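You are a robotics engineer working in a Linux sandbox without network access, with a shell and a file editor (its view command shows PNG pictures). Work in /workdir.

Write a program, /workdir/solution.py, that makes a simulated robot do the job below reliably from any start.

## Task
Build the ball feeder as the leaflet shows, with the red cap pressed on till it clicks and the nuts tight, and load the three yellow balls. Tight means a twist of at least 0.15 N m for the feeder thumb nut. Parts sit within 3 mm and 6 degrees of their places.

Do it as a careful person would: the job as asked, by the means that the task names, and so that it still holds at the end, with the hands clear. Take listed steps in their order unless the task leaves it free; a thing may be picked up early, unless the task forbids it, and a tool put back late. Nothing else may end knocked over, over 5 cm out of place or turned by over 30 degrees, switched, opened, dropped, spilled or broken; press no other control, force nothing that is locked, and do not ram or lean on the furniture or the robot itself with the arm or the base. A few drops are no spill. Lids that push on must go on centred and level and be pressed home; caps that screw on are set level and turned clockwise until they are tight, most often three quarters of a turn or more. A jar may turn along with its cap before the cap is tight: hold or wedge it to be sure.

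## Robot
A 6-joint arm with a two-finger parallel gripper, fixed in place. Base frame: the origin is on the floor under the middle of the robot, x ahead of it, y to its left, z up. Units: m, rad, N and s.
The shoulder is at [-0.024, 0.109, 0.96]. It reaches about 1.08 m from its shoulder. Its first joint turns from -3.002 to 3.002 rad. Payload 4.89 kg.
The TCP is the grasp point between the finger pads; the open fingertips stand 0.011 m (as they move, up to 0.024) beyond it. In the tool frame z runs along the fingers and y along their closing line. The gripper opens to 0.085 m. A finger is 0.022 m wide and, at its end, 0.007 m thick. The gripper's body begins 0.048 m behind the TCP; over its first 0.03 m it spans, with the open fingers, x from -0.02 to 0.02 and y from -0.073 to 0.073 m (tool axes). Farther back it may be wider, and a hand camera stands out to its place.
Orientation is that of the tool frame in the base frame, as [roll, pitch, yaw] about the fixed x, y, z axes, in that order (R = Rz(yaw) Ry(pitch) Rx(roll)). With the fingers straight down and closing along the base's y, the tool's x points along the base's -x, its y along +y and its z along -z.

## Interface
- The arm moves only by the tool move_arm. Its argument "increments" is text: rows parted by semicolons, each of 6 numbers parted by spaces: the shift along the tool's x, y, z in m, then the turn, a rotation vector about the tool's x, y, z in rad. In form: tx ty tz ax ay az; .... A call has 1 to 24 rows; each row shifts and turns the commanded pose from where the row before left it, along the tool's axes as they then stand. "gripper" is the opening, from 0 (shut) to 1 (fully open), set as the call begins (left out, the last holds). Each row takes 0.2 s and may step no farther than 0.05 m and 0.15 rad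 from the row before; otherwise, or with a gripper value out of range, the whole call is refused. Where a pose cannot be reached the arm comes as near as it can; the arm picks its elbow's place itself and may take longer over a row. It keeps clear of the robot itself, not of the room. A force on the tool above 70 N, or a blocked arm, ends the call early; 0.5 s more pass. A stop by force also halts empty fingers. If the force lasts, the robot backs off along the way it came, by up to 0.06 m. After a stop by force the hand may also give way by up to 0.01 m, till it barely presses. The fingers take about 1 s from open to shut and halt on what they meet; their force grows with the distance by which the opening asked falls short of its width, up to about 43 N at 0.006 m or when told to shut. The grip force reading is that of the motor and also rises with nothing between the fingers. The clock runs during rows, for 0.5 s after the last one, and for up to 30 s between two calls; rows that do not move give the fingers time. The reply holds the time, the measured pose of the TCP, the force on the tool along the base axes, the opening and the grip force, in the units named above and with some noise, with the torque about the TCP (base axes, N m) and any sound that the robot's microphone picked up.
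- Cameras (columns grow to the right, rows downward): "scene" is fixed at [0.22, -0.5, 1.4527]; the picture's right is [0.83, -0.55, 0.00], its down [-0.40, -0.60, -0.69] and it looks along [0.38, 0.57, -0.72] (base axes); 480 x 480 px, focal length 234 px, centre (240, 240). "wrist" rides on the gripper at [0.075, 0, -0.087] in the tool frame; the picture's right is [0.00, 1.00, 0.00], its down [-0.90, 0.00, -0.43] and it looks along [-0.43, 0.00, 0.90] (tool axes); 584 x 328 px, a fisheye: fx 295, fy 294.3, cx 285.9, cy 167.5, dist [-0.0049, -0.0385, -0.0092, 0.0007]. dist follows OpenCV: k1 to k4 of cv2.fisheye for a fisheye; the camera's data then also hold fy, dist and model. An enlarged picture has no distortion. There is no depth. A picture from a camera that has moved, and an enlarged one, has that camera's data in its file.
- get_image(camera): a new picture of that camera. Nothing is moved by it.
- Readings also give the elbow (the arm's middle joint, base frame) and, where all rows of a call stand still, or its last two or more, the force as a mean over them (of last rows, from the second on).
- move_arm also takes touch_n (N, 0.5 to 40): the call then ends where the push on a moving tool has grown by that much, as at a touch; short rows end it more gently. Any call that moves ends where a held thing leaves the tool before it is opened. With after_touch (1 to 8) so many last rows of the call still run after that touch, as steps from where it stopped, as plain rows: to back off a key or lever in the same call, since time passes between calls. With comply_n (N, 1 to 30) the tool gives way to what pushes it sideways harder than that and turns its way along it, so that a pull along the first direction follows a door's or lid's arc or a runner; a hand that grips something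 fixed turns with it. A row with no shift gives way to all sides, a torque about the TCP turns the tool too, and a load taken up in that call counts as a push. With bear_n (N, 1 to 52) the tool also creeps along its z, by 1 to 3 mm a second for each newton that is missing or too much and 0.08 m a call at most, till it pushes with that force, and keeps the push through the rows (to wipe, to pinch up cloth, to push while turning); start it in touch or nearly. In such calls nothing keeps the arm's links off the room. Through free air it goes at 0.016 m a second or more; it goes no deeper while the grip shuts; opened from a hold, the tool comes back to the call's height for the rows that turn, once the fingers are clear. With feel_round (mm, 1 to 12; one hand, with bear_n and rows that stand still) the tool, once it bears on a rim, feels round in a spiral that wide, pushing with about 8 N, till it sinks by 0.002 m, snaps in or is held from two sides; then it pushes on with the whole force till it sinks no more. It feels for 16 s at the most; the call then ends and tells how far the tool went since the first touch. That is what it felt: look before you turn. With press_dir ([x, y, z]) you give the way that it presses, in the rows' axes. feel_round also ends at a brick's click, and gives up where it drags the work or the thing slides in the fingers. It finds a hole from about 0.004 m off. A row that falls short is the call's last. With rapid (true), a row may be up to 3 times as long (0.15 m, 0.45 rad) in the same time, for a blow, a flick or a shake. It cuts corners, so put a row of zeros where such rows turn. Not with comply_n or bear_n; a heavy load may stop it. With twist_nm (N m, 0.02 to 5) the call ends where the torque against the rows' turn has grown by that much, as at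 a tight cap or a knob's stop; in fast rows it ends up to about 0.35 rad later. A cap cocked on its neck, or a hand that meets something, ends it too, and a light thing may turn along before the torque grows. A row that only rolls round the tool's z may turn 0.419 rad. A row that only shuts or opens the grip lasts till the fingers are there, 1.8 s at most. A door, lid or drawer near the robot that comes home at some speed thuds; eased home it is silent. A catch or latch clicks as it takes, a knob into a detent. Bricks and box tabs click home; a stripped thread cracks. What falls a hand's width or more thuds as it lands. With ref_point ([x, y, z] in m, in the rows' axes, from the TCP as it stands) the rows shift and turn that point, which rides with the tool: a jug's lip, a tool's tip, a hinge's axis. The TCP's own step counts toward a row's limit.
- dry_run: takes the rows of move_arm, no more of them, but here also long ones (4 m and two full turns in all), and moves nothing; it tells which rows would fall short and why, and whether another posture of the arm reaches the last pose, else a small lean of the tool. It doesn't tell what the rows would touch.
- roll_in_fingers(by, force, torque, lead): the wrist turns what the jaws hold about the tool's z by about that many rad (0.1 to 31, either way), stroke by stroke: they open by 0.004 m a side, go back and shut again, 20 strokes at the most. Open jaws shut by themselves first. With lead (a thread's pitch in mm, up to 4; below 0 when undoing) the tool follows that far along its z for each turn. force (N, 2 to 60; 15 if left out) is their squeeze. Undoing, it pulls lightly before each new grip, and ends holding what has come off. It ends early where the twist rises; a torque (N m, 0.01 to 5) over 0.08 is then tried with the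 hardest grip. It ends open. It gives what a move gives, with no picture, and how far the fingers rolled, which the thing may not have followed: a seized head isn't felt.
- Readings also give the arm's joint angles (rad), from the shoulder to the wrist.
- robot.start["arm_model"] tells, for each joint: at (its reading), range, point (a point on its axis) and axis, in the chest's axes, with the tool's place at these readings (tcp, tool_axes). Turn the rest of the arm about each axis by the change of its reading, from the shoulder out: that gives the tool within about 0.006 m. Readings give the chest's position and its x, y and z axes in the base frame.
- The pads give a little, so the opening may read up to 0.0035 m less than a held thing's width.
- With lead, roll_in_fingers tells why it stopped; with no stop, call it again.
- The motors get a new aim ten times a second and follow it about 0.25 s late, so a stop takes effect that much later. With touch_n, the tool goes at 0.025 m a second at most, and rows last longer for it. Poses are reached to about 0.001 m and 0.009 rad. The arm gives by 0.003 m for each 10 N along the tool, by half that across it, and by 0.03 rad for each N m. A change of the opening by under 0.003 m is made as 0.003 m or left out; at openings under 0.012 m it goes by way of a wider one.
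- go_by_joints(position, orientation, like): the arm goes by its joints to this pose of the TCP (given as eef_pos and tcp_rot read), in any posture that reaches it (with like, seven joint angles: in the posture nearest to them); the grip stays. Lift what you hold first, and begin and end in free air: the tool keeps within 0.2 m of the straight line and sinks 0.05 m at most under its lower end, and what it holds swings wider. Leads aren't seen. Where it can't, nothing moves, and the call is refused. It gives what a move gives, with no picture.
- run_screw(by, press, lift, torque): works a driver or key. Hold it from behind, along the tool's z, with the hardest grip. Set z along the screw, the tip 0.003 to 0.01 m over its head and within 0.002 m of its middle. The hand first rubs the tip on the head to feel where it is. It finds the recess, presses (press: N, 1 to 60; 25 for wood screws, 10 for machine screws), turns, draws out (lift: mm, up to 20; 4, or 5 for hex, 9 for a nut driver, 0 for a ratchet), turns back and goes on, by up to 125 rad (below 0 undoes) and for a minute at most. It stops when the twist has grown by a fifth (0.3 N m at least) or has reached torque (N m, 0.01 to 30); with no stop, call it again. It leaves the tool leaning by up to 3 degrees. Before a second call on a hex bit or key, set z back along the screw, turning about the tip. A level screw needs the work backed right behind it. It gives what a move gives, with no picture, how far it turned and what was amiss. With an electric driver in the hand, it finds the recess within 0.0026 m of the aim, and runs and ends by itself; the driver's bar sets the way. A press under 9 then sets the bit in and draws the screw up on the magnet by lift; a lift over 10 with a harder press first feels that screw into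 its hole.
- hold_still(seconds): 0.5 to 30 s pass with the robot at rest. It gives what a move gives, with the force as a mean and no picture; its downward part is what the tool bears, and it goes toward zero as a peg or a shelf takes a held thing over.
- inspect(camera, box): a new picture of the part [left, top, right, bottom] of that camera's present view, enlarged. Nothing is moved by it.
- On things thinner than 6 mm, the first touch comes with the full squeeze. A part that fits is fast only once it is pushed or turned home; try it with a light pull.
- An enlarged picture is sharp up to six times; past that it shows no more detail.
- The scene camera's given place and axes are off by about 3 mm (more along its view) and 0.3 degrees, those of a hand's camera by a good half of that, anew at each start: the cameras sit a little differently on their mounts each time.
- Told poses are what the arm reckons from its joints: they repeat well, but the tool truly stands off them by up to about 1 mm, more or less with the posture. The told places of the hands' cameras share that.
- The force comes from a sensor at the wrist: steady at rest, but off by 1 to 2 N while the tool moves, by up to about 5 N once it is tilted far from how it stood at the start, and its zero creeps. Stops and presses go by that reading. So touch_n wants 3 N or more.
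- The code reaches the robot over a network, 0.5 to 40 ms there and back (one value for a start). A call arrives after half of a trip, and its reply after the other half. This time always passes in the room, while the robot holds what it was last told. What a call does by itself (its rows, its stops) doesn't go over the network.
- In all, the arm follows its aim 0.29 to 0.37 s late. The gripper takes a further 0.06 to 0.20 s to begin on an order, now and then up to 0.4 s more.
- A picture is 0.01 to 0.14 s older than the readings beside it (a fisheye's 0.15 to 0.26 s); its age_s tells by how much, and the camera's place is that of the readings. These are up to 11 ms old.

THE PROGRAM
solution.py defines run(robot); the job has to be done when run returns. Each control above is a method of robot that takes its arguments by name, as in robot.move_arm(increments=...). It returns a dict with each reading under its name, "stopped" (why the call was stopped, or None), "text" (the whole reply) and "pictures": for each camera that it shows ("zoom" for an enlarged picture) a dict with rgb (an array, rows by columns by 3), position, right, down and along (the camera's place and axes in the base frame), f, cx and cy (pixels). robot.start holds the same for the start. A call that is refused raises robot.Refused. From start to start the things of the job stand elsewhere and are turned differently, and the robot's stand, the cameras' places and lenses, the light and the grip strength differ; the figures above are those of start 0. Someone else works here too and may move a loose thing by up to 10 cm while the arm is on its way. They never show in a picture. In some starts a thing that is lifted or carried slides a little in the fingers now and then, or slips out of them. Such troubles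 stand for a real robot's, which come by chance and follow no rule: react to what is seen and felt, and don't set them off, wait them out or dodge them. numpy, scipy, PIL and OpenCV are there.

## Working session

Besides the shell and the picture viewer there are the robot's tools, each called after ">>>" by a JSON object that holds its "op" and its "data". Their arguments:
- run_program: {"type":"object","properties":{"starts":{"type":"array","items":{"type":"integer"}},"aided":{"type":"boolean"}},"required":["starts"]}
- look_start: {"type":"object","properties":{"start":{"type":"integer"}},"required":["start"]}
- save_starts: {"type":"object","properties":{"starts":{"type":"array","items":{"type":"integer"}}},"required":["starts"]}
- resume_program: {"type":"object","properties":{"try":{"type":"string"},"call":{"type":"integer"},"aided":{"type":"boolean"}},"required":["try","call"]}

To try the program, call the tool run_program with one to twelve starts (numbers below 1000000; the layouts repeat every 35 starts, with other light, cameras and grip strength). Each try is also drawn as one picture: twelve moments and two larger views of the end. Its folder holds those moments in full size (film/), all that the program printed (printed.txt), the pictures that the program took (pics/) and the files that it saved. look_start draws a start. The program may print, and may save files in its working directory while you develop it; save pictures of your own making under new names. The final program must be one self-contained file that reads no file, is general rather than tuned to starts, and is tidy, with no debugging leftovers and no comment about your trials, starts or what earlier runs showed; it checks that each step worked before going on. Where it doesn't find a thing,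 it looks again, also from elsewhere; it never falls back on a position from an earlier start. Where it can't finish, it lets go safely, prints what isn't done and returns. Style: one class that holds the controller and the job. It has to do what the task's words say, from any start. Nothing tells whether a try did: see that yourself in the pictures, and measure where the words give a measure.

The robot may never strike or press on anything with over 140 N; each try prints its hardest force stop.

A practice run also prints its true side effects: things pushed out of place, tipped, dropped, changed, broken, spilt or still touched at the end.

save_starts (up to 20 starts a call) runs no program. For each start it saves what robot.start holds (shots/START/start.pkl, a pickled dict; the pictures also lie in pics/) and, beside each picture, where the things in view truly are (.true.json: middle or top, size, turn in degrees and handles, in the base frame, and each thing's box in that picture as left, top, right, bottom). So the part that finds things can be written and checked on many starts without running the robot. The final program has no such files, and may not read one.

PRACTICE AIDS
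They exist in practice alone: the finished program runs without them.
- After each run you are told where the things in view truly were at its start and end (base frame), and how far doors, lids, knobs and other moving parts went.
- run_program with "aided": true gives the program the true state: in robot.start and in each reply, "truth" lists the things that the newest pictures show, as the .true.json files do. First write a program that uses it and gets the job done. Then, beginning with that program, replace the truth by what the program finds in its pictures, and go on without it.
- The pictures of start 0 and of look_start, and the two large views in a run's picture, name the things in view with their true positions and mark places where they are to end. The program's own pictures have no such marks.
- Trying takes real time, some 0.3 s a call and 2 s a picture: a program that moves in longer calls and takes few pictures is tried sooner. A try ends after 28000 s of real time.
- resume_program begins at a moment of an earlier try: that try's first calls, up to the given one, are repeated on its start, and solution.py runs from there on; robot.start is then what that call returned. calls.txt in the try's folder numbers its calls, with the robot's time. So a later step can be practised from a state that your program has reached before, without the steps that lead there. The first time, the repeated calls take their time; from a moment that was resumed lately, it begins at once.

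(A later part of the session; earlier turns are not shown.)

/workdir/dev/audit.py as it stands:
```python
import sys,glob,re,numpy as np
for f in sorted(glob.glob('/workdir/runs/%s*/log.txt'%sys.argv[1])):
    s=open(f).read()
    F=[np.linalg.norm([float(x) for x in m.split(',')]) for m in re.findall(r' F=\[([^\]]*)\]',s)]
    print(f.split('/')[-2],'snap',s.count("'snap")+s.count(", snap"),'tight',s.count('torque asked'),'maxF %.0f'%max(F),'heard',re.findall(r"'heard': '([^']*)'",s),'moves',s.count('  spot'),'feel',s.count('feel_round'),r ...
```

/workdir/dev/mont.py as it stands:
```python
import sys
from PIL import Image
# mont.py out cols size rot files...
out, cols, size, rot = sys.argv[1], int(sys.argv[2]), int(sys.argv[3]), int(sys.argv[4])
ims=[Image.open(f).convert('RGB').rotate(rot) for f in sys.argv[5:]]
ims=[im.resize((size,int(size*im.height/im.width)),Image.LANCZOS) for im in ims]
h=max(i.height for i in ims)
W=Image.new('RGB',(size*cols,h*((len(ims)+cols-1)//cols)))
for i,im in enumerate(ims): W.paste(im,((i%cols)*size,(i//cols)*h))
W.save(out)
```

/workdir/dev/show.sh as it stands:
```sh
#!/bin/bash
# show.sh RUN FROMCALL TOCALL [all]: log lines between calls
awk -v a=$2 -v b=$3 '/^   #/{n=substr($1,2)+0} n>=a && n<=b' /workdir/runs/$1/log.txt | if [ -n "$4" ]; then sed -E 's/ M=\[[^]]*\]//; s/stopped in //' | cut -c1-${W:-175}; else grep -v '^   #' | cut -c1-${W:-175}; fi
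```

```bash
cd /workdir && python3 dev/audit.py 031 | cut -c1-400; n=$(grep -n "ball slipped" runs/031_start149/log.txt | head -1 | cut -d: -f1); sed -n $((n-30)),$((n+30))p runs/031_start149/log.txt | cut -c1-230
```

```text
031_start140 snap 1 tight 3 maxF 19 heard ['snap', 'thud', 'thud'] moves 0 feel 4 ['END calls 582 wall 2667'] []
031_start142 snap 1 tight 3 maxF 20 heard ['snap', 'thud'] moves 0 feel 3 ['END calls 589 wall 2715'] []
031_start146 snap 1 tight 3 maxF 18 heard ['snap', 'thud'] moves 0 feel 1 ['END calls 594 wall 2626'] ['MISHAP the cap slipped out of the fingers']
031_start149 snap 1 tight 3 maxF 15 heard ['snap', 'thud, thud, thud', 'thud, thud, thud', 'thud', 'thud'] moves 0 feel 3 ['END calls 1116 wall 3921'] ['MISHAP the lower deck slipped out of the fingers', 'MISHAP the tube slipped out of the fingers', 'MISHAP the ball slipped out of the fingers', 'MISHAP no ball is to be seen', 'MISHAP no ball is to be seen', 'MISHAP no ball is to be seen', 'MISHAP 
031_start152 snap 1 tight 3 maxF 18 heard ['snap', 'thud'] moves 0 feel 3 ['END calls 575 wall 2675'] []
031_start153 snap 1 tight 3 maxF 16 heard ['snap', 'thud'] moves 0 feel 2 ['END calls 569 wall 2590'] []
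031_start156 snap 1 tight 3 maxF 17 heard ['snap', 'thud', 'thud'] moves 0 feel 3 ['END calls 591 wall 2822'] []
031_start157 snap 1 tight 3 maxF 16 heard ['snap', 'thud'] moves 3 feel 2 ['END calls 721 wall 3150'] ['MISHAP the base is no longer where it was']
  inhand collar view 514 like 2.30 moved [-0.06 -0.02 -0.03] [0.05 0.1  0.18] True 0.1s
   #515 t1348 move  n=18 p=[787.2 168.  987.5] F=[-0.4, -1.2, -0.1] M=[0.16, -0.05, -0.01] w=58.0 g=22  
  inhand collar view 516 like 2.01 moved [0.38 0.42 0.71] [-0.02 -0.36  0.09] True 1.3s
  fit check_base base view 517 share 0.73  moved [ 0.11 -0.12  0.09] [-0.   0.   0.2] 
   #518 t1352 move {'touch_n': 5} n=3 p=[788.  167.6 980.2] F=[0.0, -0.9, 0.0] M=[0.12, 0.02, 0.0] w=58.0 g=23  
   #519 t1352 move  n=1 p=[787.1 168.  980.2] F=[0.3, -0.7, 0.5] M=[0.09, 0.04, 0.0] w=58.0 g=23  
  align 1 calls, miss [ 0.1  -0.09 -0.18] [0.64 4.53 6.64]
   #520 t1356 move {'touch_n': 7} n=12 p=[787.6 168.5 965.2] F=[-0.2, -0.5, 1.2] M=[0.08, -0.03, -0.02] w=58.0 g=22 stopped in row 12: the force on the tool 
   #521 t1357 hold {'seconds': 1.0} n=1 p=[787.6 168.5 965.3] F=[-0.1, -0.9, 0.7] M=[0.12, -0.02, 0.0] w=58.0 g=22  
  lower left -0.7
   #522 t1358 move {'gripper': 0.81} n=2 p=[787.6 168.5 965.3] F=[-0.1, -1.5, 0.5] M=[0.2, -0.02, 0.0] w=68.8 g=0  
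   #523 t1360 move  n=6 p=[786.9 167.8 995.4] F=[-0.4, -0.9, 0.1] M=[0.14, -0.04, -0.02] w=68.8 g=0  
  fit seated collar view 524 share 0.60 like 2.21 moved [-0.7  -0.11 -0.43] [-0.02  0.29 -0.88] 
STEP 17 ball after call 524 wall 2604
   #525 t1361 move  n=1 p=[ 786.9  167.9 1000.5] F=[0.0, -1.2, 0.2] M=[0.18, 0.0, -0.02] w=68.8 g=0  
   #526 t1365 move {'gripper': 1.0} n=16 p=[ 735.8 -193.7 1062.1] F=[-0.1, -0.9, 0.2] M=[0.13, 0.0, -0.01] w=84.8 g=0  
  scan 527 0.2s ball 3.86, ball 3.75, ball ring 3.18
   #528 t1368 move {'gripper': 1.0} n=9 p=[ 765.1 -109.3  921.9] F=[1.3, 0.4, 3.8] M=[0.19, 0.13, -0.09] w=84.8 g=0  
  tri ball True view 529 mid [ 747.64 -193.9   768.15] foot 8.2 tilt 0.0 like 2.93 views 527 529 0.2s
  takes ball {} 483 2.1s
  plan ball 0.2s cost 0.60 width 40 play 10 firm 1.00 low 23.0 take [  0.  -0. -30.] put [ -0.01   0.14 -75.67] to tilt 0
   #530 t1371 move  n=1 p=[ 764.8 -109.2  933.7] F=[1.0, 0.5, 3.1] M=[0.13, 0.1, -0.09] w=84.8 g=0  
   #531 t1373 move {'gripper': 0.59} n=9 p=[ 747.7 -193.6  874.6] F=[0.1, -1.3, 0.6] M=[0.18, 0.01, -0.01] w=49.9 g=0  
   #532 t1377 move {'touch_n': 5} n=13 p=[ 747.7 -193.7  825.8] F=[-0.3, -1.0, 1.1] M=[0.13, -0.03, 0.01] w=49.9 g=0  
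  fit confirm ball view 533 share 1.00 like 2.90 moved [ 0.09  0.14 -0.  ] [-0. -0. -0.] 
  align 0 calls, miss [-0.01 -0.14 -0.26] [-3.11  1.8   1.99]
   #534 t1380 move {'touch_n': 4} n=12 p=[ 747.4 -193.5  785.5] F=[-0.3, -1.0, 0.3] M=[0.14, -0.04, 0.01] w=49.9 g=0  
   #535 t1381 move {'gripper': 0.44} n=2 p=[ 747.4 -193.4  785.5] F=[-0.2, -1.1, 0.5] M=[0.15, -0.02, 0.0] w=38.9 g=1 stopped in row 2: the held thing left the tool; the commanded pose is now the measured one 
   #536 t1384 move  n=5 p=[ 747.2 -193.5  810.1] F=[-0.1, -0.9, -0.5] M=[0.11, -0.02, 0.0] w=37.2 g=0  
   #537 t1385 move  n=5 p=[ 747.5 -193.3  846.8] F=[0.1, -0.6, -0.1] M=[0.07, 0.01, -0.01] w=37.2 g=0  
MISHAP the ball slipped out of the fingers
   #539 t1388 move  n=8 p=[ 747.6 -193.7  922.9] F=[-0.5, -1.0, 0.2] M=[0.14, -0.06, -0.01] w=37.2 g=0  
STEP 17 ball after call 539 wall 2635
   #540 t1388 move  n=1 p=[ 747.  -194.   945.6] F=[-0.2, -1.3, -0.1] M=[0.17, -0.01, -0.02] w=37.2 g=0  
   #541 t1391 move {'gripper': 1.0} n=9 p=[ 810.3 -184.3 1062.4] F=[-0.4, -1.2, 0.3] M=[0.16, -0.06, -0.01] w=85.2 g=0  
  scan 542 0.2s ball 3.85, ball 3.80, ball ring 2.72
   #543 t1393 move {'gripper': 1.0} n=9 p=[ 878.3 -125.2  922.8] F=[1.3, 0.6, 3.8] M=[0.12, 0.02, -0.07] w=85.2 g=0  
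  tri ball True view 544 mid [ 821.41 -189.77  768.15] foot 8.2 tilt 0.0 like 2.90 views 542 544 0.2s
  takes ball {} 387 2.0s
  plan ball 0.2s cost 0.58 width 40 play 10 firm 1.00 low 23.0 take [  0.  -0. -30.] put [ -0.01   0.14 -75.67] to tilt 0
   #545 t1397 move  n=1 p=[ 878.2 -125.   934. ] F=[1.6, 0.7, 2.5] M=[0.04, 0.07, -0.11] w=85.2 g=0  
   #546 t1399 move {'gripper': 0.59} n=7 p=[ 821.1 -189.8  875.6] F=[0.3, -1.4, 0.5] M=[0.19, 0.06, -0.01] w=50.4 g=0  
   #547 t1402 move {'touch_n': 5} n=13 p=[ 821.7 -190.2  825.6] F=[-0.2, -0.5, 1.3] M=[0.08, -0.01, 0.0] w=50.4 g=0  
  fit confirm ball view 548 share 1.00 like 2.88 moved [ 0.22  0.1  -0.  ] [ 0. -0. -0.] 
  align 0 calls, miss [-0.11  0.46 -0.06] [-3.11  1.8   4.99]
   #549 t1405 move {'touch_n': 4} n=12 p=[ 821.5 -190.3  786.5] F=[-0.3, -0.7, 0.7] M=[0.09, -0.05, -0.01] w=50.4 g=0  
   #550 t1406 move {'gripper': 0.44} n=2 p=[ 821.5 -190.3  786.5] F=[-0.2, -1.0, 0.9] M=[0.13, -0.02, 0.01] w=38.4 g=2  
   #551 t1408 move  n=5 p=[ 821.2 -190.   811.4] F=[-0.1, -1.2, -0.2] M=[0.15, -0.02, -0.01] w=38.4 g=2  
   #552 t1409 move  n=5 p=[ 821.3 -190.2  848.7] F=[-0.2, -1.2, 0.3] M=[0.17, -0.03, -0.02] w=38.4 g=2  
  inhand ball view 553 like 1.50 moved [0. 0. 0.] [ 0. -0.  0.] True 0.0s
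   #554 t1414 move  n=20 p=[ 786.6  166.4 1017.5] F=[-0.5, -1.0, 0.9] M=[0.12, -0.06, -0.01] w=38.4 g=2  
  inhand ball view 555 like 1.08 moved [0. 0. 0.] [ 0. -0.  0.] True 0.0s
  fit check_base base view 556 share 0.74  moved [ 0.15 -0.06 -0.06] [-0.    0.    0.11] 
   #557 t1416 move {'touch_n': 5} n=3 p=[ 786.9  166.5 1009.2] F=[-0.4, -1.6, 0.9] M=[0.22, -0.06, 0.0] w=38.4 g=1  
   #558 t1417 move  n=1 p=[ 786.5  166.4 1007.4] F=[0.1, -0.9, 1.0] M=[0.12, 0.01, 0.0] w=38.4 g=1  
   #559 t1418 move  n=1 p=[ 786.6  166.4 1007.4] F=[-0.3, -1.6, 0.8] M=[0.23, -0.04, 0.0] w=38.4 g=1  
   #560 t1418 move  n=1 p=[ 787.2  167.3 1007.4] F=[0.0, -1.8, 0.4] M=[0.24, 0.0, -0.01] w=38.4 g=1  
  align 3 calls, miss [-0.55 -0.34 -0.03] [-2.8   4.91 -2.11]
   #561 t1421 move {'touch_n': 7} n=11 p=[787.4 167.4 989.9] F=[0.1, -1.5, 0.5] M=[0.2, 0.03, 0.01] w=38.4 g=2  
  lower left -0.5
   #562 t1422 move {'gripper': 0.59} n=2 p=[787.4 167.4 989.9] F=[0.1, -1.4, 0.6] M=[0.19, 0.02, -0.01] w=49.9 g=0  {'heard': 'thud'}
```

```bash
cd /workdir && python3 - <<'E'
import re,glob
for f in sorted(glob.glob('runs/02[1-9]_*/log.txt')+glob.glob('runs/03*/log.txt')):
    L=open(f).read().split('\n')
    for i,l in enumerate(L):
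        if l.startswith('MISHAP') and 'slipped' in l:
            print('==',f.split('/')[1],l)
            calls=[x for x in L[:i] if x.startswith('   #')]
            k=max(j for j,x in enumerate(calls) if "'gripper'" in x and 'n=2' in x)
            for x in calls[k:][:9]: print(re.sub(r' M=\[[^\]]*\]','',x)[:190])
E
```

```text
== 021_start13 MISHAP the nut slipped out of the fingers
   #367 t920 move {'gripper': 0.0} n=2 p=[ 734.4 -106.5  776.5] F=[-1.0, -0.1, 0.3] w=23.7 g=22  
   #368 t922 move  n=5 p=[ 734.6 -106.8  801.5] F=[-1.2, 0.4, -0.4] w=23.7 g=23  
   #369 t923 move  n=5 p=[ 734.3 -106.3  918.6] F=[-1.2, -0.1, -1.1] w=23.7 g=23  
   #370 t925 move  n=9 p=[728.2 112.6 918.3] F=[-0.8, -0.3, -0.3] w=0.0 g=18 stopped in row 6: the held thing left the tool; the commanded pose is now the measured one 
   #371 t926 hold {'seconds': 0.6} n=1 p=[728.2 112.2 918.6] F=[-0.7, -0.2, -0.2] w=0.0 g=18  
== 021_start7 MISHAP the pocket disc slipped out of the fingers
   #167 t314 move {'gripper': 0.0} n=2 p=[578.8 654.6 781.6] F=[-0.1, -0.1, 0.9] w=23.3 g=43  
   #168 t315 move  n=5 p=[578.6 654.5 806.6] F=[-0.2, 0.1, -0.4] w=23.3 g=42  
   #169 t317 move  n=5 p=[578.9 654.7 920.6] F=[0.2, 0.3, 0.1] w=0.0 g=35 stopped in row 5: the held thing left the tool; the commanded pose is now the measured one 
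   #170 t318 hold {'seconds': 0.6} n=1 p=[579.  654.7 920.4] F=[-0.1, 0.2, 0.0] w=0.0 g=35  
== 022_start44 MISHAP the ball slipped out of the fingers
   #504 t1275 move {'gripper': 0.44} n=2 p=[747.3  52.9 786.7] F=[-0.2, -0.2, 0.7] w=38.0 g=2  
   #505 t1277 move  n=5 p=[747.3  52.4 811.2] F=[-0.1, 0.2, -0.2] w=38.0 g=1  
   #506 t1279 move  n=8 p=[746.9  52.5 939. ] F=[-0.3, 0.1, -0.2] w=38.0 g=2  
== 022_start49 MISHAP the long spacer slipped out of the fingers
   #106 t202 move {'gripper': 0.0} n=2 p=[784.1  51.6 826. ] F=[0.5, 0.0, 0.4] w=14.8 g=23  
   #107 t204 move  n=5 p=[784.7  51.4 851.3] F=[0.8, -0.6, -0.2] w=14.8 g=22  
   #108 t206 move  n=8 p=[784.   51.1 978.9] F=[0.5, -0.4, 0.1] w=0.0 g=19 stopped in row 8: the held thing left the tool; the commanded pose is now the measured one {'heard': 'thud'}
   #109 t207 hold {'seconds': 0.6} n=1 p=[784.   51.1 978.8] F=[0.4, -0.5, 0.2] w=0.0 g=18  
== 022_start49 MISHAP the long spacer slipped out of the fingers
   #209 t388 move {'gripper': 0.0} n=2 p=[587.9  33.9 776.8] F=[2.1, -3.3, 0.5] w=14.0 g=23  
   #210 t390 move  n=5 p=[587.4  33.8 801.9] F=[0.8, -2.7, -0.2] w=14.0 g=22  
   #211 t392 move  n=8 p=[587.9  33.9 931.2] F=[1.4, -3.6, -0.5] w=0.0 g=17 stopped in row 8: the held thing left the tool; the commanded pose is now the measured one {'heard': 'thud'}
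   #212 t393 hold {'seconds': 0.6} n=1 p=[587.9  33.9 931.2] F=[1.7, -3.6, -0.5] w=0.0 g=17  {'heard': 'thud, thud'}
== 023_start71 MISHAP the short spacer slipped out of the fingers
   #396 t759 move {'gripper': 0.0} n=2 p=[ 800.4 -199.9  772.1] F=[-0.8, -0.8, 2.4] w=42.0 g=29  
   #397 t761 move  n=5 p=[ 799.9 -199.7  796.5] F=[-0.6, -1.3, -0.7] w=42.0 g=28  
   #398 t763 move  n=5 p=[ 800.  -199.9  830.8] F=[-0.7, -1.3, -0.5] w=42.0 g=29  
   #400 t764 move  n=2 p=[ 800.1 -200.   861.4] F=[-0.1, -1.5, -0.4] w=42.0 g=29  
   #401 t766 move  n=24 p=[678.2 -17.9 860.9] F=[-0.5, -1.4, 0.3] w=15.2 g=1 stopped in row 8: the held thing left the tool; the commanded pose is now the measured one 
   #402 t769 hold {'seconds': 1.0} n=1 p=[678.1 -17.8 860.9] F=[-0.3, -1.8, 0.5] w=0.0 g=23  
== 023_start77 MISHAP the chute slipped out of the fingers
   #34 t81 move {'gripper': 0.0} n=2 p=[610.2  28.6 784. ] F=[0.7, 0.2, -0.7] w=50.0 g=24  
   #35 t83 move  n=5 p=[610.   28.8 809.4] F=[0.6, -0.1, -0.8] w=34.4 g=1 stopped in row 5: the held thing left the tool; the commanded pose is now the measured one 
   #36 t85 hold {'seconds': 1.0} n=1 p=[610.   28.8 809.5] F=[0.9, 0.0, -1.0] w=0.0 g=16  
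== 023_start82 MISHAP the ball slipped out of the fingers
   #599 t1648 move {'gripper': 0.44} n=2 p=[ 782.6 -272.   786.2] F=[-0.6, 0.4, -0.4] w=36.0 g=19  
   #600 t1649 move  n=5 p=[ 782.5 -272.   790.1] F=[-0.5, 0.2, -1.2] w=38.3 g=2 stopped in row 1: the held thing left the tool; the commanded pose is now the measured one 
   #601 t1651 hold {'seconds': 1.0} n=1 p=[ 782.5 -272.   790. ] F=[-0.6, 0.4, -1.0] w=38.3 g=2  
== 023_start86 MISHAP the top deck slipped out of the fingers
   #361 t688 move {'gripper': 0.0} n=2 p=[711.6 431.8 775. ] F=[1.2, 0.4, 0.5] w=56.0 g=38  
   #362 t690 move  n=5 p=[711.6 431.7 800.2] F=[0.7, 0.6, -1.2] w=56.0 g=38  
   #363 t691 move  n=4 p=[711.7 431.9 827.2] F=[1.0, 0.3, -0.1] w=35.1 g=2 stopped in row 4: the held thing left the tool; the commanded pose is now the measured one 
   #364 t693 hold {'seconds': 1.0} n=1 p=[711.7 431.9 827.2] F=[0.9, 0.5, -0.1] w=0.0 g=32  
== 024_start20 MISHAP the pocket disc slipped out of the fingers
   #208 t409 move {'gripper': 0.0} n=2 p=[685.4 529.7 782.2] F=[0.7, 0.3, 0.5] w=24.0 g=21  
   #209 t411 move  n=5 p=[685.6 529.8 806.8] F=[0.2, 0.6, -0.8] w=24.0 g=21  
   #210 t412 move  n=4 p=[685.9 530.  833.7] F=[1.1, 0.6, 0.3] w=0.0 g=17 stopped in row 4: the held thing left the tool; the commanded pose is now the measured one 
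   #211 t414 hold {'seconds': 1.0} n=1 p=[685.9 530.  833.6] F=[0.9, 0.6, 0.1] w=0.0 g=17  
== 024_start20 MISHAP the pocket disc slipped out of the fingers
   #224 t438 move {'gripper': 0.0} n=2 p=[685.1 526.8 782. ] F=[0.4, 0.7, 0.1] w=24.0 g=21  
   #225 t439 move  n=5 p=[685.  526.5 806.9] F=[0.4, 1.0, 0.6] w=0.0 g=16 stopped in row 5: the held thing left the tool; the commanded pose is now the measured one 
   #226 t441 hold {'seconds': 1.0} n=1 p=[685.1 526.6 806.7] F=[0.6, 0.9, 0.2] w=0.0 g=15  
== 024_start20 MISHAP the tube slipped out of the fingers
   #493 t1382 move {'gripper': 0.0} n=2 p=[ 920.7 -163.2  823.2] F=[0.9, -0.4, 0.0] w=47.5 g=21  
   #494 t1384 move  n=5 p=[ 920.3 -163.1  848.4] F=[1.6, 0.0, -0.8] w=47.5 g=21  
   #495 t1385 move  n=4 p=[ 920.5 -163.2  875.7] F=[0.5, -0.1, -0.8] w=47.5 g=21  
   #497 t1389 move  n=16 p=[853.6  15.3 924.9] F=[0.0, -0.3, -0.5] w=12.8 g=1 stopped in row 9: the held thing left the tool; the commanded pose is now the measured one 
   #498 t1391 hold {'seconds': 1.0} n=1 p=[853.5  15.3 925. ] F=[0.3, -0.4, 0.2] w=0.0 g=16  
== 024_start22 MISHAP the cap slipped out of the fingers
   #497 t1003 move {'gripper': 0.0} n=2 p=[658.  175.6 767.9] F=[-0.4, 0.6, 0.6] w=16.9 g=41  
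   #498 t1005 move  n=5 p=[657.9 175.8 793. ] F=[-0.9, 0.5, -0.3] w=16.9 g=41  
   #499 t1006 move  n=5 p=[657.7 175.8 828.6] F=[-1.1, 0.4, -0.2] w=0.0 g=26 stopped in row 5: the held thing left the tool; the commanded pose is now the measured one 
   #500 t1008 hold {'seconds': 1.0} n=1 p=[657.6 175.7 828.5] F=[-0.9, 0.2, -0.1] w=0.0 g=29  
== 024_start22 MISHAP the nut slipped out of the fingers
   #876 t2048 move {'gripper': 0.0} n=2 p=[612.6 110.1 773.8] F=[-1.5, -1.5, 0.0] w=23.1 g=41  
   #877 t2050 move  n=5 p=[612.  110.1 798.9] F=[-1.8, -1.8, -0.9] w=23.1 g=41  
   #878 t2052 move  n=5 p=[612.6 110.2 833.1] F=[-1.6, -1.9, -0.5] w=23.1 g=41  
   #880 t2055 move  n=16 p=[659.9 339.6 833.7] F=[-1.5, -1.7, -0.4] w=0.0 g=29 stopped in row 8: the held thing left the tool; the commanded pose is now the measured one 
   #881 t2056 hold {'seconds': 1.0} n=1 p=[659.9 339.7 833.5] F=[-1.5, -1.8, -0.3] w=0.0 g=30  
== 024_start24 MISHAP the long spacer slipped out of the fingers
   #115 t206 move {'gripper': 0.0} n=2 p=[ 885.8 -149.6  823.4] F=[-0.2, -0.1, -0.4] w=14.4 g=31  
   #116 t207 move  n=5 p=[ 886.3 -150.4  848.6] F=[0.4, 0.1, -0.1] w=14.4 g=31  
   #117 t209 move  n=4 p=[ 886.4 -150.2  875.1] F=[0.1, -0.4, -0.7] w=14.4 g=32  
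   #119 t210 move  n=17 p=[880.1 -31.5 921.6] F=[0.4, -0.4, 0.4] w=0.0 g=24 stopped in row 6: the held thing left the tool; the commanded pose is now the measured one {'heard': 'thud'}
   #120 t212 hold {'seconds': 1.0} n=1 p=[880.1 -30.9 921.2] F=[0.5, -0.6, -0.1] w=0.0 g=24  
== 024_start26 MISHAP the short spacer slipped out of the fingers
   #340 t670 move {'gripper': 0.0} n=2 p=[789.1  34.  776.9] F=[-1.2, 0.1, 2.1] w=13.6 g=25  
   #341 t672 move  n=5 p=[788.9  33.9 801.6] F=[-0.6, 0.2, 0.1] w=13.6 g=25  
   #342 t674 move  n=5 p=[788.8  34.1 834.7] F=[-0.3, -0.1, 0.3] w=13.6 g=25  
   #344 t676 move  n=4 p=[789.3  33.7 926.5] F=[-0.3, 0.1, 0.2] w=13.6 g=25  
   #345 t679 move  n=18 p=[684.2 287.8 843.6] F=[-0.1, -0.7, 0.7] w=0.0 g=19 stopped in row 13: the held thing left the tool; the commanded pose is now the measured one {'heard': 'thud'}
   #346 t681 hold {'seconds': 1.0} n=1 p=[684.2 287.8 843.6] F=[0.0, -0.6, 0.4] w=0.0 g=19  
== 024_start28 MISHAP the pocket disc slipped out of the fingers
   #207 t405 move {'gripper': 0.0} n=2 p=[575.2 586.2 782.1] F=[-0.2, 0.6, 0.7] w=23.2 g=40  
   #208 t407 move  n=5 p=[575.2 586.4 807.5] F=[0.0, 1.2, -0.2] w=23.2 g=40  
   #209 t408 move  n=4 p=[575.7 586.5 834.3] F=[0.3, 1.0, 0.1] w=0.0 g=18 stopped in row 4: the held thing left the tool; the commanded pose is now the measured one 
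   #210 t410 hold {'seconds': 1.0} n=1 p=[575.7 586.5 834.2] F=[0.1, 1.1, 0.4] w=0.0 g=32  
== 026_start21 MISHAP the pocket disc slipped out of the fingers
   #199 t376 move {'gripper': 0.0} n=2 p=[525.9 592.2 783.2] F=[-0.6, 0.3, 0.3] w=24.2 g=39  
   #200 t377 move  n=5 p=[526.1 592.1 808. ] F=[0.6, 0.8, -0.4] w=24.2 g=39  
   #201 t379 move  n=4 p=[526.  592.1 835.8] F=[0.3, -0.1, -0.7] w=24.2 g=38  
   #203 t381 move  n=19 p=[549.3 417.1 835.8] F=[-0.2, -0.1, 0.1] w=0.0 g=29 stopped in row 7: the held thing left the tool; the commanded pose is now the measured one 
   #204 t382 hold {'seconds': 1.0} n=1 p=[549.4 417.  835.7] F=[0.0, 0.1, 0.1] w=0.0 g=30  
== 026_start23 MISHAP the ball slipped out of the fingers
   #544 t1376 move {'gripper': 0.44} n=2 p=[ 610.2 -113.7  786.2] F=[-0.3, 0.3, 0.5] w=37.6 g=1  
   #545 t1377 move  n=5 p=[ 609.5 -113.6  811.1] F=[-0.2, 0.5, 0.5] w=37.6 g=0  
   #546 t1379 move  n=4 p=[ 609.8 -113.5  838.1] F=[-0.3, 0.4, 0.0] w=37.6 g=0  
== 026_start24 MISHAP the lower deck slipped out of the fingers
   #206 t401 move {'gripper': 0.0} n=2 p=[718.7 302.3 779.5] F=[0.4, -0.2, 0.3] w=24.0 g=32  
   #207 t402 move  n=5 p=[718.4 302.4 804. ] F=[-0.1, -0.3, -0.7] w=24.0 g=31  
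   #208 t404 move  n=4 p=[718.4 302.4 831.6] F=[0.0, -0.3, -0.8] w=24.0 g=32  
   #210 t405 move  n=2 p=[718.5 302.3 861.8] F=[-0.1, -0.2, -1.1] w=24.0 g=32  
   #211 t406 move  n=13 p=[763.5 243.2 914. ] F=[-0.6, -0.5, -0.3] w=0.0 g=26 stopped in row 4: the held thing left the tool; the commanded pose is now the measured one 
   #212 t408 hold {'seconds': 1.0} n=1 p=[763.4 243.2 913.9] F=[-0.4, -0.1, -0.1] w=0.0 g=26  
== 026_start24 MISHAP the nut slipped out of the fingers
   #1117 t2138 move {'gripper': 0.0} n=2 p=[709.8 -83.1 776.5] F=[0.5, -0.5, 0.4] w=23.6 g=32  
   #1118 t2140 move  n=5 p=[709.9 -83.2 802. ] F=[1.0, -0.5, 0.4] w=23.6 g=32  
   #1119 t2141 move  n=4 p=[709.9 -83.  828.6] F=[0.9, -0.5, 0.0] w=23.6 g=32  
   #1121 t2143 move  n=12 p=[682.1  64.  830.1] F=[0.8, -0.3, 0.1] w=0.0 g=23 stopped in row 6: the held thing left the tool; the commanded pose is now the measured one 
   #1122 t2144 hold {'seconds': 1.0} n=1 p=[682.   64.4 830. ] F=[0.8, -0.2, 0.4] w=0.0 g=23  
== 028_start34 MISHAP the collar slipped out of the fingers
   #578 t1545 move {'gripper': 0.0} n=2 p=[ 692.3 -171.4  778.1] F=[0.5, 0.0, 0.1] w=57.3 g=37  
   #579 t1547 move  n=5 p=[ 692.5 -171.3  802.9] F=[-0.1, -0.1, -0.3] w=57.3 g=36  
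   #580 t1548 move  n=4 p=[ 692.4 -171.4  830.5] F=[0.1, 0.0, -0.2] w=57.3 g=36  
   #582 t1552 move  n=17 p=[ 680.7   67.9 1010.5] F=[0.3, -0.4, -0.1] w=0.0 g=10 stopped in row 13: the held thing left the tool; the commanded pose is now the measured one {'heard': 'thud'}
   #583 t1553 hold {'seconds': 1.0} n=1 p=[ 680.8   67.9 1010.5] F=[0.7, -0.3, -0.2] w=0.0 g=29  
== 028_start43 MISHAP the long spacer slipped out of the fingers
   #114 t219 move {'gripper': 0.0} n=2 p=[793.2   0.2 824.6] F=[0.1, -0.5, 0.6] w=15.2 g=22  
   #115 t220 move  n=5 p=[793.    0.3 849.8] F=[0.6, 0.1, -0.5] w=15.2 g=22  
   #116 t222 move  n=4 p=[792.8   0.5 876.6] F=[0.9, 0.0, 0.2] w=15.2 g=22  
   #118 t223 move  n=2 p=[792.7   0.6 907.1] F=[-0.3, 0.1, 0.1] w=15.2 g=22  
   #119 t226 move  n=13 p=[684.9 213.9 967.7] F=[0.5, 0.1, 0.4] w=14.9 g=22  
   #122 t228 move {'touch_n': 5} n=3 p=[685.  213.9 959.8] F=[0.3, -0.1, 0.5] w=14.9 g=21  
   #123 t229 move  n=1 p=[683.8 213.4 958.5] F=[0.5, 0.3, 1.0] w=14.9 g=22  
   #124 t229 move  n=1 p=[683.8 213.4 958.5] F=[0.4, 0.5, 0.9] w=14.9 g=22  
   #125 t230 move  n=1 p=[683.8 213.4 958.5] F=[0.4, 0.4, 1.1] w=14.9 g=22  
== 028_start57 MISHAP the short spacer slipped out of the fingers
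   #426 t802 move {'gripper': 0.0} n=2 p=[808.9 135.6 777.6] F=[0.4, 1.8, 2.8] w=13.9 g=36  
   #427 t804 move  n=5 p=[808.6 135.7 801.8] F=[0.0, 1.8, 0.5] w=13.9 g=37  
   #428 t805 move  n=5 p=[808.6 135.5 836.8] F=[-0.3, 1.6, 0.8] w=13.9 g=37  
   #430 t807 move  n=3 p=[808.5 135.8 897.8] F=[0.1, 1.8, 0.4] w=13.9 g=37  
   #431 t808 move  n=17 p=[775.2 192.8 930.6] F=[-0.2, 0.3, 0.2] w=0.0 g=29 stopped in row 4: the held thing left the tool; the commanded pose is now the measured one {'heard': 'thud'}
   #432 t810 hold {'seconds': 1.0} n=1 p=[775.3 192.7 930.6] F=[-0.3, 0.3, 0.1] w=0.0 g=29  
== 030_start106 MISHAP the short spacer slipped out of the fingers
   #352 t656 move {'gripper': 0.0} n=2 p=[ 801.6 -198.2  772. ] F=[0.3, 0.7, 0.9] w=42.2 g=27  
   #353 t658 move  n=5 p=[ 801.6 -198.   796.8] F=[0.7, 0.9, 0.1] w=42.2 g=26  
   #354 t659 move  n=5 p=[ 801.6 -198.1  830.3] F=[0.4, 1.1, -0.4] w=42.2 g=27  
   #356 t660 move  n=1 p=[ 801.4 -198.   846.3] F=[0.6, 0.3, 0.1] w=42.2 g=27  
   #357 t664 move  n=24 p=[665.6 141.5 921.8] F=[0.4, 0.3, -0.2] w=1.1 g=2 stopped in row 14: the held thing left the tool; the commanded pose is now the measured one 
   #358 t665 hold {'seconds': 1.0} n=1 p=[665.5 141.7 921.9] F=[0.8, 0.3, 0.6] w=0.0 g=22  
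== 030_start45 MISHAP the ball slipped out of the fingers
   #545 t1446 move {'gripper': 0.44} n=2 p=[ 771.6 -305.5  785.2] F=[-0.7, 0.2, 0.1] w=38.8 g=1 stopped in row 2: the held thing left the tool; the commanded pose is now the measured one 
   #546 t1448 move  n=5 p=[ 771.7 -305.1  809.7] F=[-0.5, 0.1, -0.2] w=37.2 g=0  
   #547 t1450 move  n=4 p=[ 771.7 -305.1  836.6] F=[-0.9, 0.4, -0.5] w=37.2 g=0  
== 031_start146 MISHAP the cap slipped out of the fingers
   #219 t409 move {'gripper': 0.0} n=2 p=[ 677.5 -243.2  778.1] F=[0.1, -0.4, 0.1] w=17.2 g=30  
   #220 t411 move  n=5 p=[ 677.6 -243.4  803.5] F=[0.1, -0.4, -0.5] w=0.0 g=22 stopped in row 5: the held thing left the tool; the commanded pose is now the measured one 
   #221 t412 hold {'seconds': 1.0} n=1 p=[ 677.7 -243.4  803.4] F=[0.2, -0.3, -0.2] w=0.0 g=22  
== 031_start149 MISHAP the lower deck slipped out of the fingers
   #167 t321 move {'gripper': 0.0} n=2 p=[659.8 401.6 779.5] F=[0.3, 0.2, 0.3] w=24.0 g=23  
   #168 t323 move  n=5 p=[659.5 401.5 804.6] F=[0.2, 0.1, -1.5] w=24.0 g=23  
   #169 t324 move  n=4 p=[659.3 401.2 832. ] F=[0.1, -0.3, -1.6] w=0.0 g=17 stopped in row 3: the held thing left the tool; the commanded pose is now the measured one 
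   #170 t325 hold {'seconds': 1.0} n=1 p=[659.3 401.2 831.9] F=[0.6, -0.3, -1.0] w=0.0 g=18  
== 031_start149 MISHAP the tube slipped out of the fingers
   #463 t1260 move {'gripper': 0.0} n=2 p=[907.6 -53.6 818. ] F=[-0.2, -1.1, 1.4] w=47.3 g=23  
   #464 t1261 move  n=5 p=[907.9 -53.8 843.4] F=[-0.5, -0.9, -0.5] w=47.3 g=22  
   #465 t1263 move  n=5 p=[907.8 -53.8 877.9] F=[-0.1, -1.2, -0.2] w=47.3 g=23  
   #467 t1265 move  n=14 p=[831.1  83.1 942.8] F=[-0.3, -0.6, 1.4] w=22.8 g=1 stopped in row 7: the held thing left the tool; the commanded pose is now the measured one 
   #468 t1266 hold {'seconds': 1.0} n=1 p=[831.4  83.  942.3] F=[-0.1, -0.9, 0.5] w=0.0 g=18  {'heard': 'thud, thud, thud'}
== 031_start149 MISHAP the ball slipped out of the fingers
   #535 t1381 move {'gripper': 0.44} n=2 p=[ 747.4 -193.4  785.5] F=[-0.2, -1.1, 0.5] w=38.9 g=1 stopped in row 2: the held thing left the tool; the commanded pose is now the measured one 
   #536 t1384 move  n=5 p=[ 747.2 -193.5  810.1] F=[-0.1, -0.9, -0.5] w=37.2 g=0  
   #537 t1385 move  n=5 p=[ 747.5 -193.3  846.8] F=[0.1, -0.6, -0.1] w=37.2 g=0  
```

```bash
cd /workdir && grep -n "heard" runs/031_start149/log.txt | cut -c1-220; dev/show.sh 031_start149 450 500 | cut -c1-200; ls runs/031_start149/d4[5-9]*
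```

```text
302:   #251 t465 move {'touch_n': 8} n=5 p=[786.5 205.7 878.8] F=[2.0, 2.6, -1.4] M=[0.09, 0.03, 0.0] w=16.3 g=23 stopped in row 5: the force on the tool  {'heard': 'snap'}
566:   #468 t1266 hold {'seconds': 1.0} n=1 p=[831.4  83.  942.3] F=[-0.1, -0.9, 0.5] M=[0.1, -0.01, 0.0] w=0.0 g=18  {'heard': 'thud, thud, thud'}
568:   #469 t1267 move  n=3 p=[831.4  83.  942.3] F=[0.0, -1.5, 0.1] M=[0.21, 0.0, 0.0] w=0.0 g=19  {'heard': 'thud, thud, thud'}
683:   #562 t1422 move {'gripper': 0.59} n=2 p=[787.4 167.4 989.9] F=[0.1, -1.4, 0.6] M=[0.19, 0.02, -0.01] w=49.9 g=0  {'heard': 'thud'}
714:   #587 t1463 move {'gripper': 0.59} n=2 p=[787.9 167.4 988.8] F=[-0.1, -1.3, 0.4] M=[0.17, 0.01, 0.01] w=50.4 g=0  {'heard': 'thud'}
  fit seated nut view 453 share 0.62 like 2.23 moved [-1.06  0.45 -0.04] [ 0.09 -0.03 -0.21] 
STEP 15 tube after call 453 wall 2411
  scan 456 0.4s tube 3.07, tube 2.54
  tri tube True view 458 mid [902.7  -54.04 783.49] foot -0.5 tilt 11.7 like 2.44 views 456 458 1.2s
  takes tube {} 278 2.4s
  plan tube 0.1s cost 0.14 width 48 play 10 firm 1.00 low 55.6 take [-0.25  3.69  3.91] put [-0.07 -7.86 -0.45] to tilt 0
  fit confirm tube view 461 share 0.69 like 2.38 moved [-0.08  0.11  0.  ] [ 0.    0.01 -0.41] 
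  align 0 calls, miss [ 0.24 -0.12 -0.38] [ 1.83 -3.32 -5.7 ]
  inhand tube view 466 like 2.13 moved [-0.18 -0.17 -0.22] [-0.1   0.13  0.42] True 0.1s
MISHAP the tube slipped out of the fingers
STEP 15 tube after call 469 wall 2449
  scan 472 0.4s tube 3.28
  tri tube True view 474 mid [772.95  25.66 772.58] foot 8.2 tilt 90.0 like 2.31 views 472 474 1.2s
  takes tube {} 328 5.4s
  plan tube 0.4s cost 3.29 width 48 play 10 firm 1.00 low 17.1 take [ -5.7  -34.53  -9.38] put [ 53.24  13.92 -75.52] to tilt 0
  fit confirm tube view 478 share 0.62 like 2.17 moved [-0.33  0.31 -0.02] [0.   0.01 0.02] 
  align 1 calls, miss [ 0.32  0.42 -0.77] [ 4.87  1.55 -3.4 ]
  inhand tube view 484 like 2.36 moved [-0.49 -0.76  1.59] [-0.6   0.02 -0.93] True 2.0s
  inhand tube view 487 like 2.21 moved [-0.67 -0.37  0.07] [-0.15  0.03  0.28] True 0.1s
  fit check_base base view 488 share 0.80  moved [-0.49  0.22  0.07] [-0.   -0.   -0.42] 
  align 3 calls, miss [-0.55 -0.31 -0.35] [ 0.03  4.08 -4.65]
  lower left -0.1
  fit seated tube view 497 share 0.70 like 2.12 moved [-0.19 -1.39  0.05] [-0.34 -0.1  -0.3 ] 
STEP 16 collar after call 497 wall 2530
  scan 500 0.3s collar 3.72, ball 3.69, ball 3.68, ball ring 3.35
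runs/031_start149/d453_seated_nut.jpg
runs/031_start149/d456_scan.jpg
runs/031_start149/d458_tri_tube.jpg
runs/031_start149/d461_confirm_tube.jpg
runs/031_start149/d466_hand_tube.jpg
runs/031_start149/d472_scan.jpg
runs/031_start149/d474_tri_tube.jpg
runs/031_start149/d478_confirm_tube.jpg
runs/031_start149/d484_hand_tube.jpg
runs/031_start149/d487_hand_tube.jpg
runs/031_start149/d488_check_base_base.jpg
runs/031_start149/d497_seated_tube.jpg
```

```bash
cd /workdir && python3 dev/mont.py /tmp/a.png 3 520 0 runs/031_start149/d019_scan.jpg runs/031_start149/d4[0-3]*_scan.jpg runs/031_start149/d456_scan.jpg runs/031_start149/d466_hand_tube.jpg runs/031_start149/d472_scan.jpg; sed -n 560,570p runs/031_start149/log.txt | cut -c1-200; ls runs/031_start149/film | head -20
```

```text
   #462 t1258 move {'touch_n': 4} n=12 p=[907.6 -53.6 817.9] F=[-0.4, -1.3, 1.2] M=[0.18, -0.07, -0.02] w=58.3 g=0  
   #463 t1260 move {'gripper': 0.0} n=2 p=[907.6 -53.6 818. ] F=[-0.2, -1.1, 1.4] M=[0.14, -0.03, -0.01] w=47.3 g=23  
   #464 t1261 move  n=5 p=[907.9 -53.8 843.4] F=[-0.5, -0.9, -0.5] M=[0.13, -0.08, -0.03] w=47.3 g=22  
   #465 t1263 move  n=5 p=[907.8 -53.8 877.9] F=[-0.1, -1.2, -0.2] M=[0.17, -0.01, -0.04] w=47.3 g=23  
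  inhand tube view 466 like 2.13 moved [-0.18 -0.17 -0.22] [-0.1   0.13  0.42] True 0.1s
   #467 t1265 move  n=14 p=[831.1  83.1 942.8] F=[-0.3, -0.6, 1.4] M=[0.09, -0.01, -0.02] w=22.8 g=1 stopped in row 7: the held thing left the tool; the commanded pose is now the measured one 
   #468 t1266 hold {'seconds': 1.0} n=1 p=[831.4  83.  942.3] F=[-0.1, -0.9, 0.5] M=[0.1, -0.01, 0.0] w=0.0 g=18  {'heard': 'thud, thud, thud'}
MISHAP the tube slipped out of the fingers
   #469 t1267 move  n=3 p=[831.4  83.  942.3] F=[0.0, -1.5, 0.1] M=[0.21, 0.0, 0.0] w=0.0 g=19  {'heard': 'thud, thud, thud'}
STEP 15 tube after call 469 wall 2449
   #470 t1268 move  n=1 p=[831.4  82.8 966.5] F=[-0.9, -1.1, 0.8] M=[0.14, -0.12, 0.0] w=0.0 g=19  
00_0s.png
01_65s.png
02_126s.png
03_210s.png
04_325s.png
05_516s.png
06_857s.png
07_1142s.png
08_1405s.png
09_1731s.png
10_2133s.png
11_2596s.png
```

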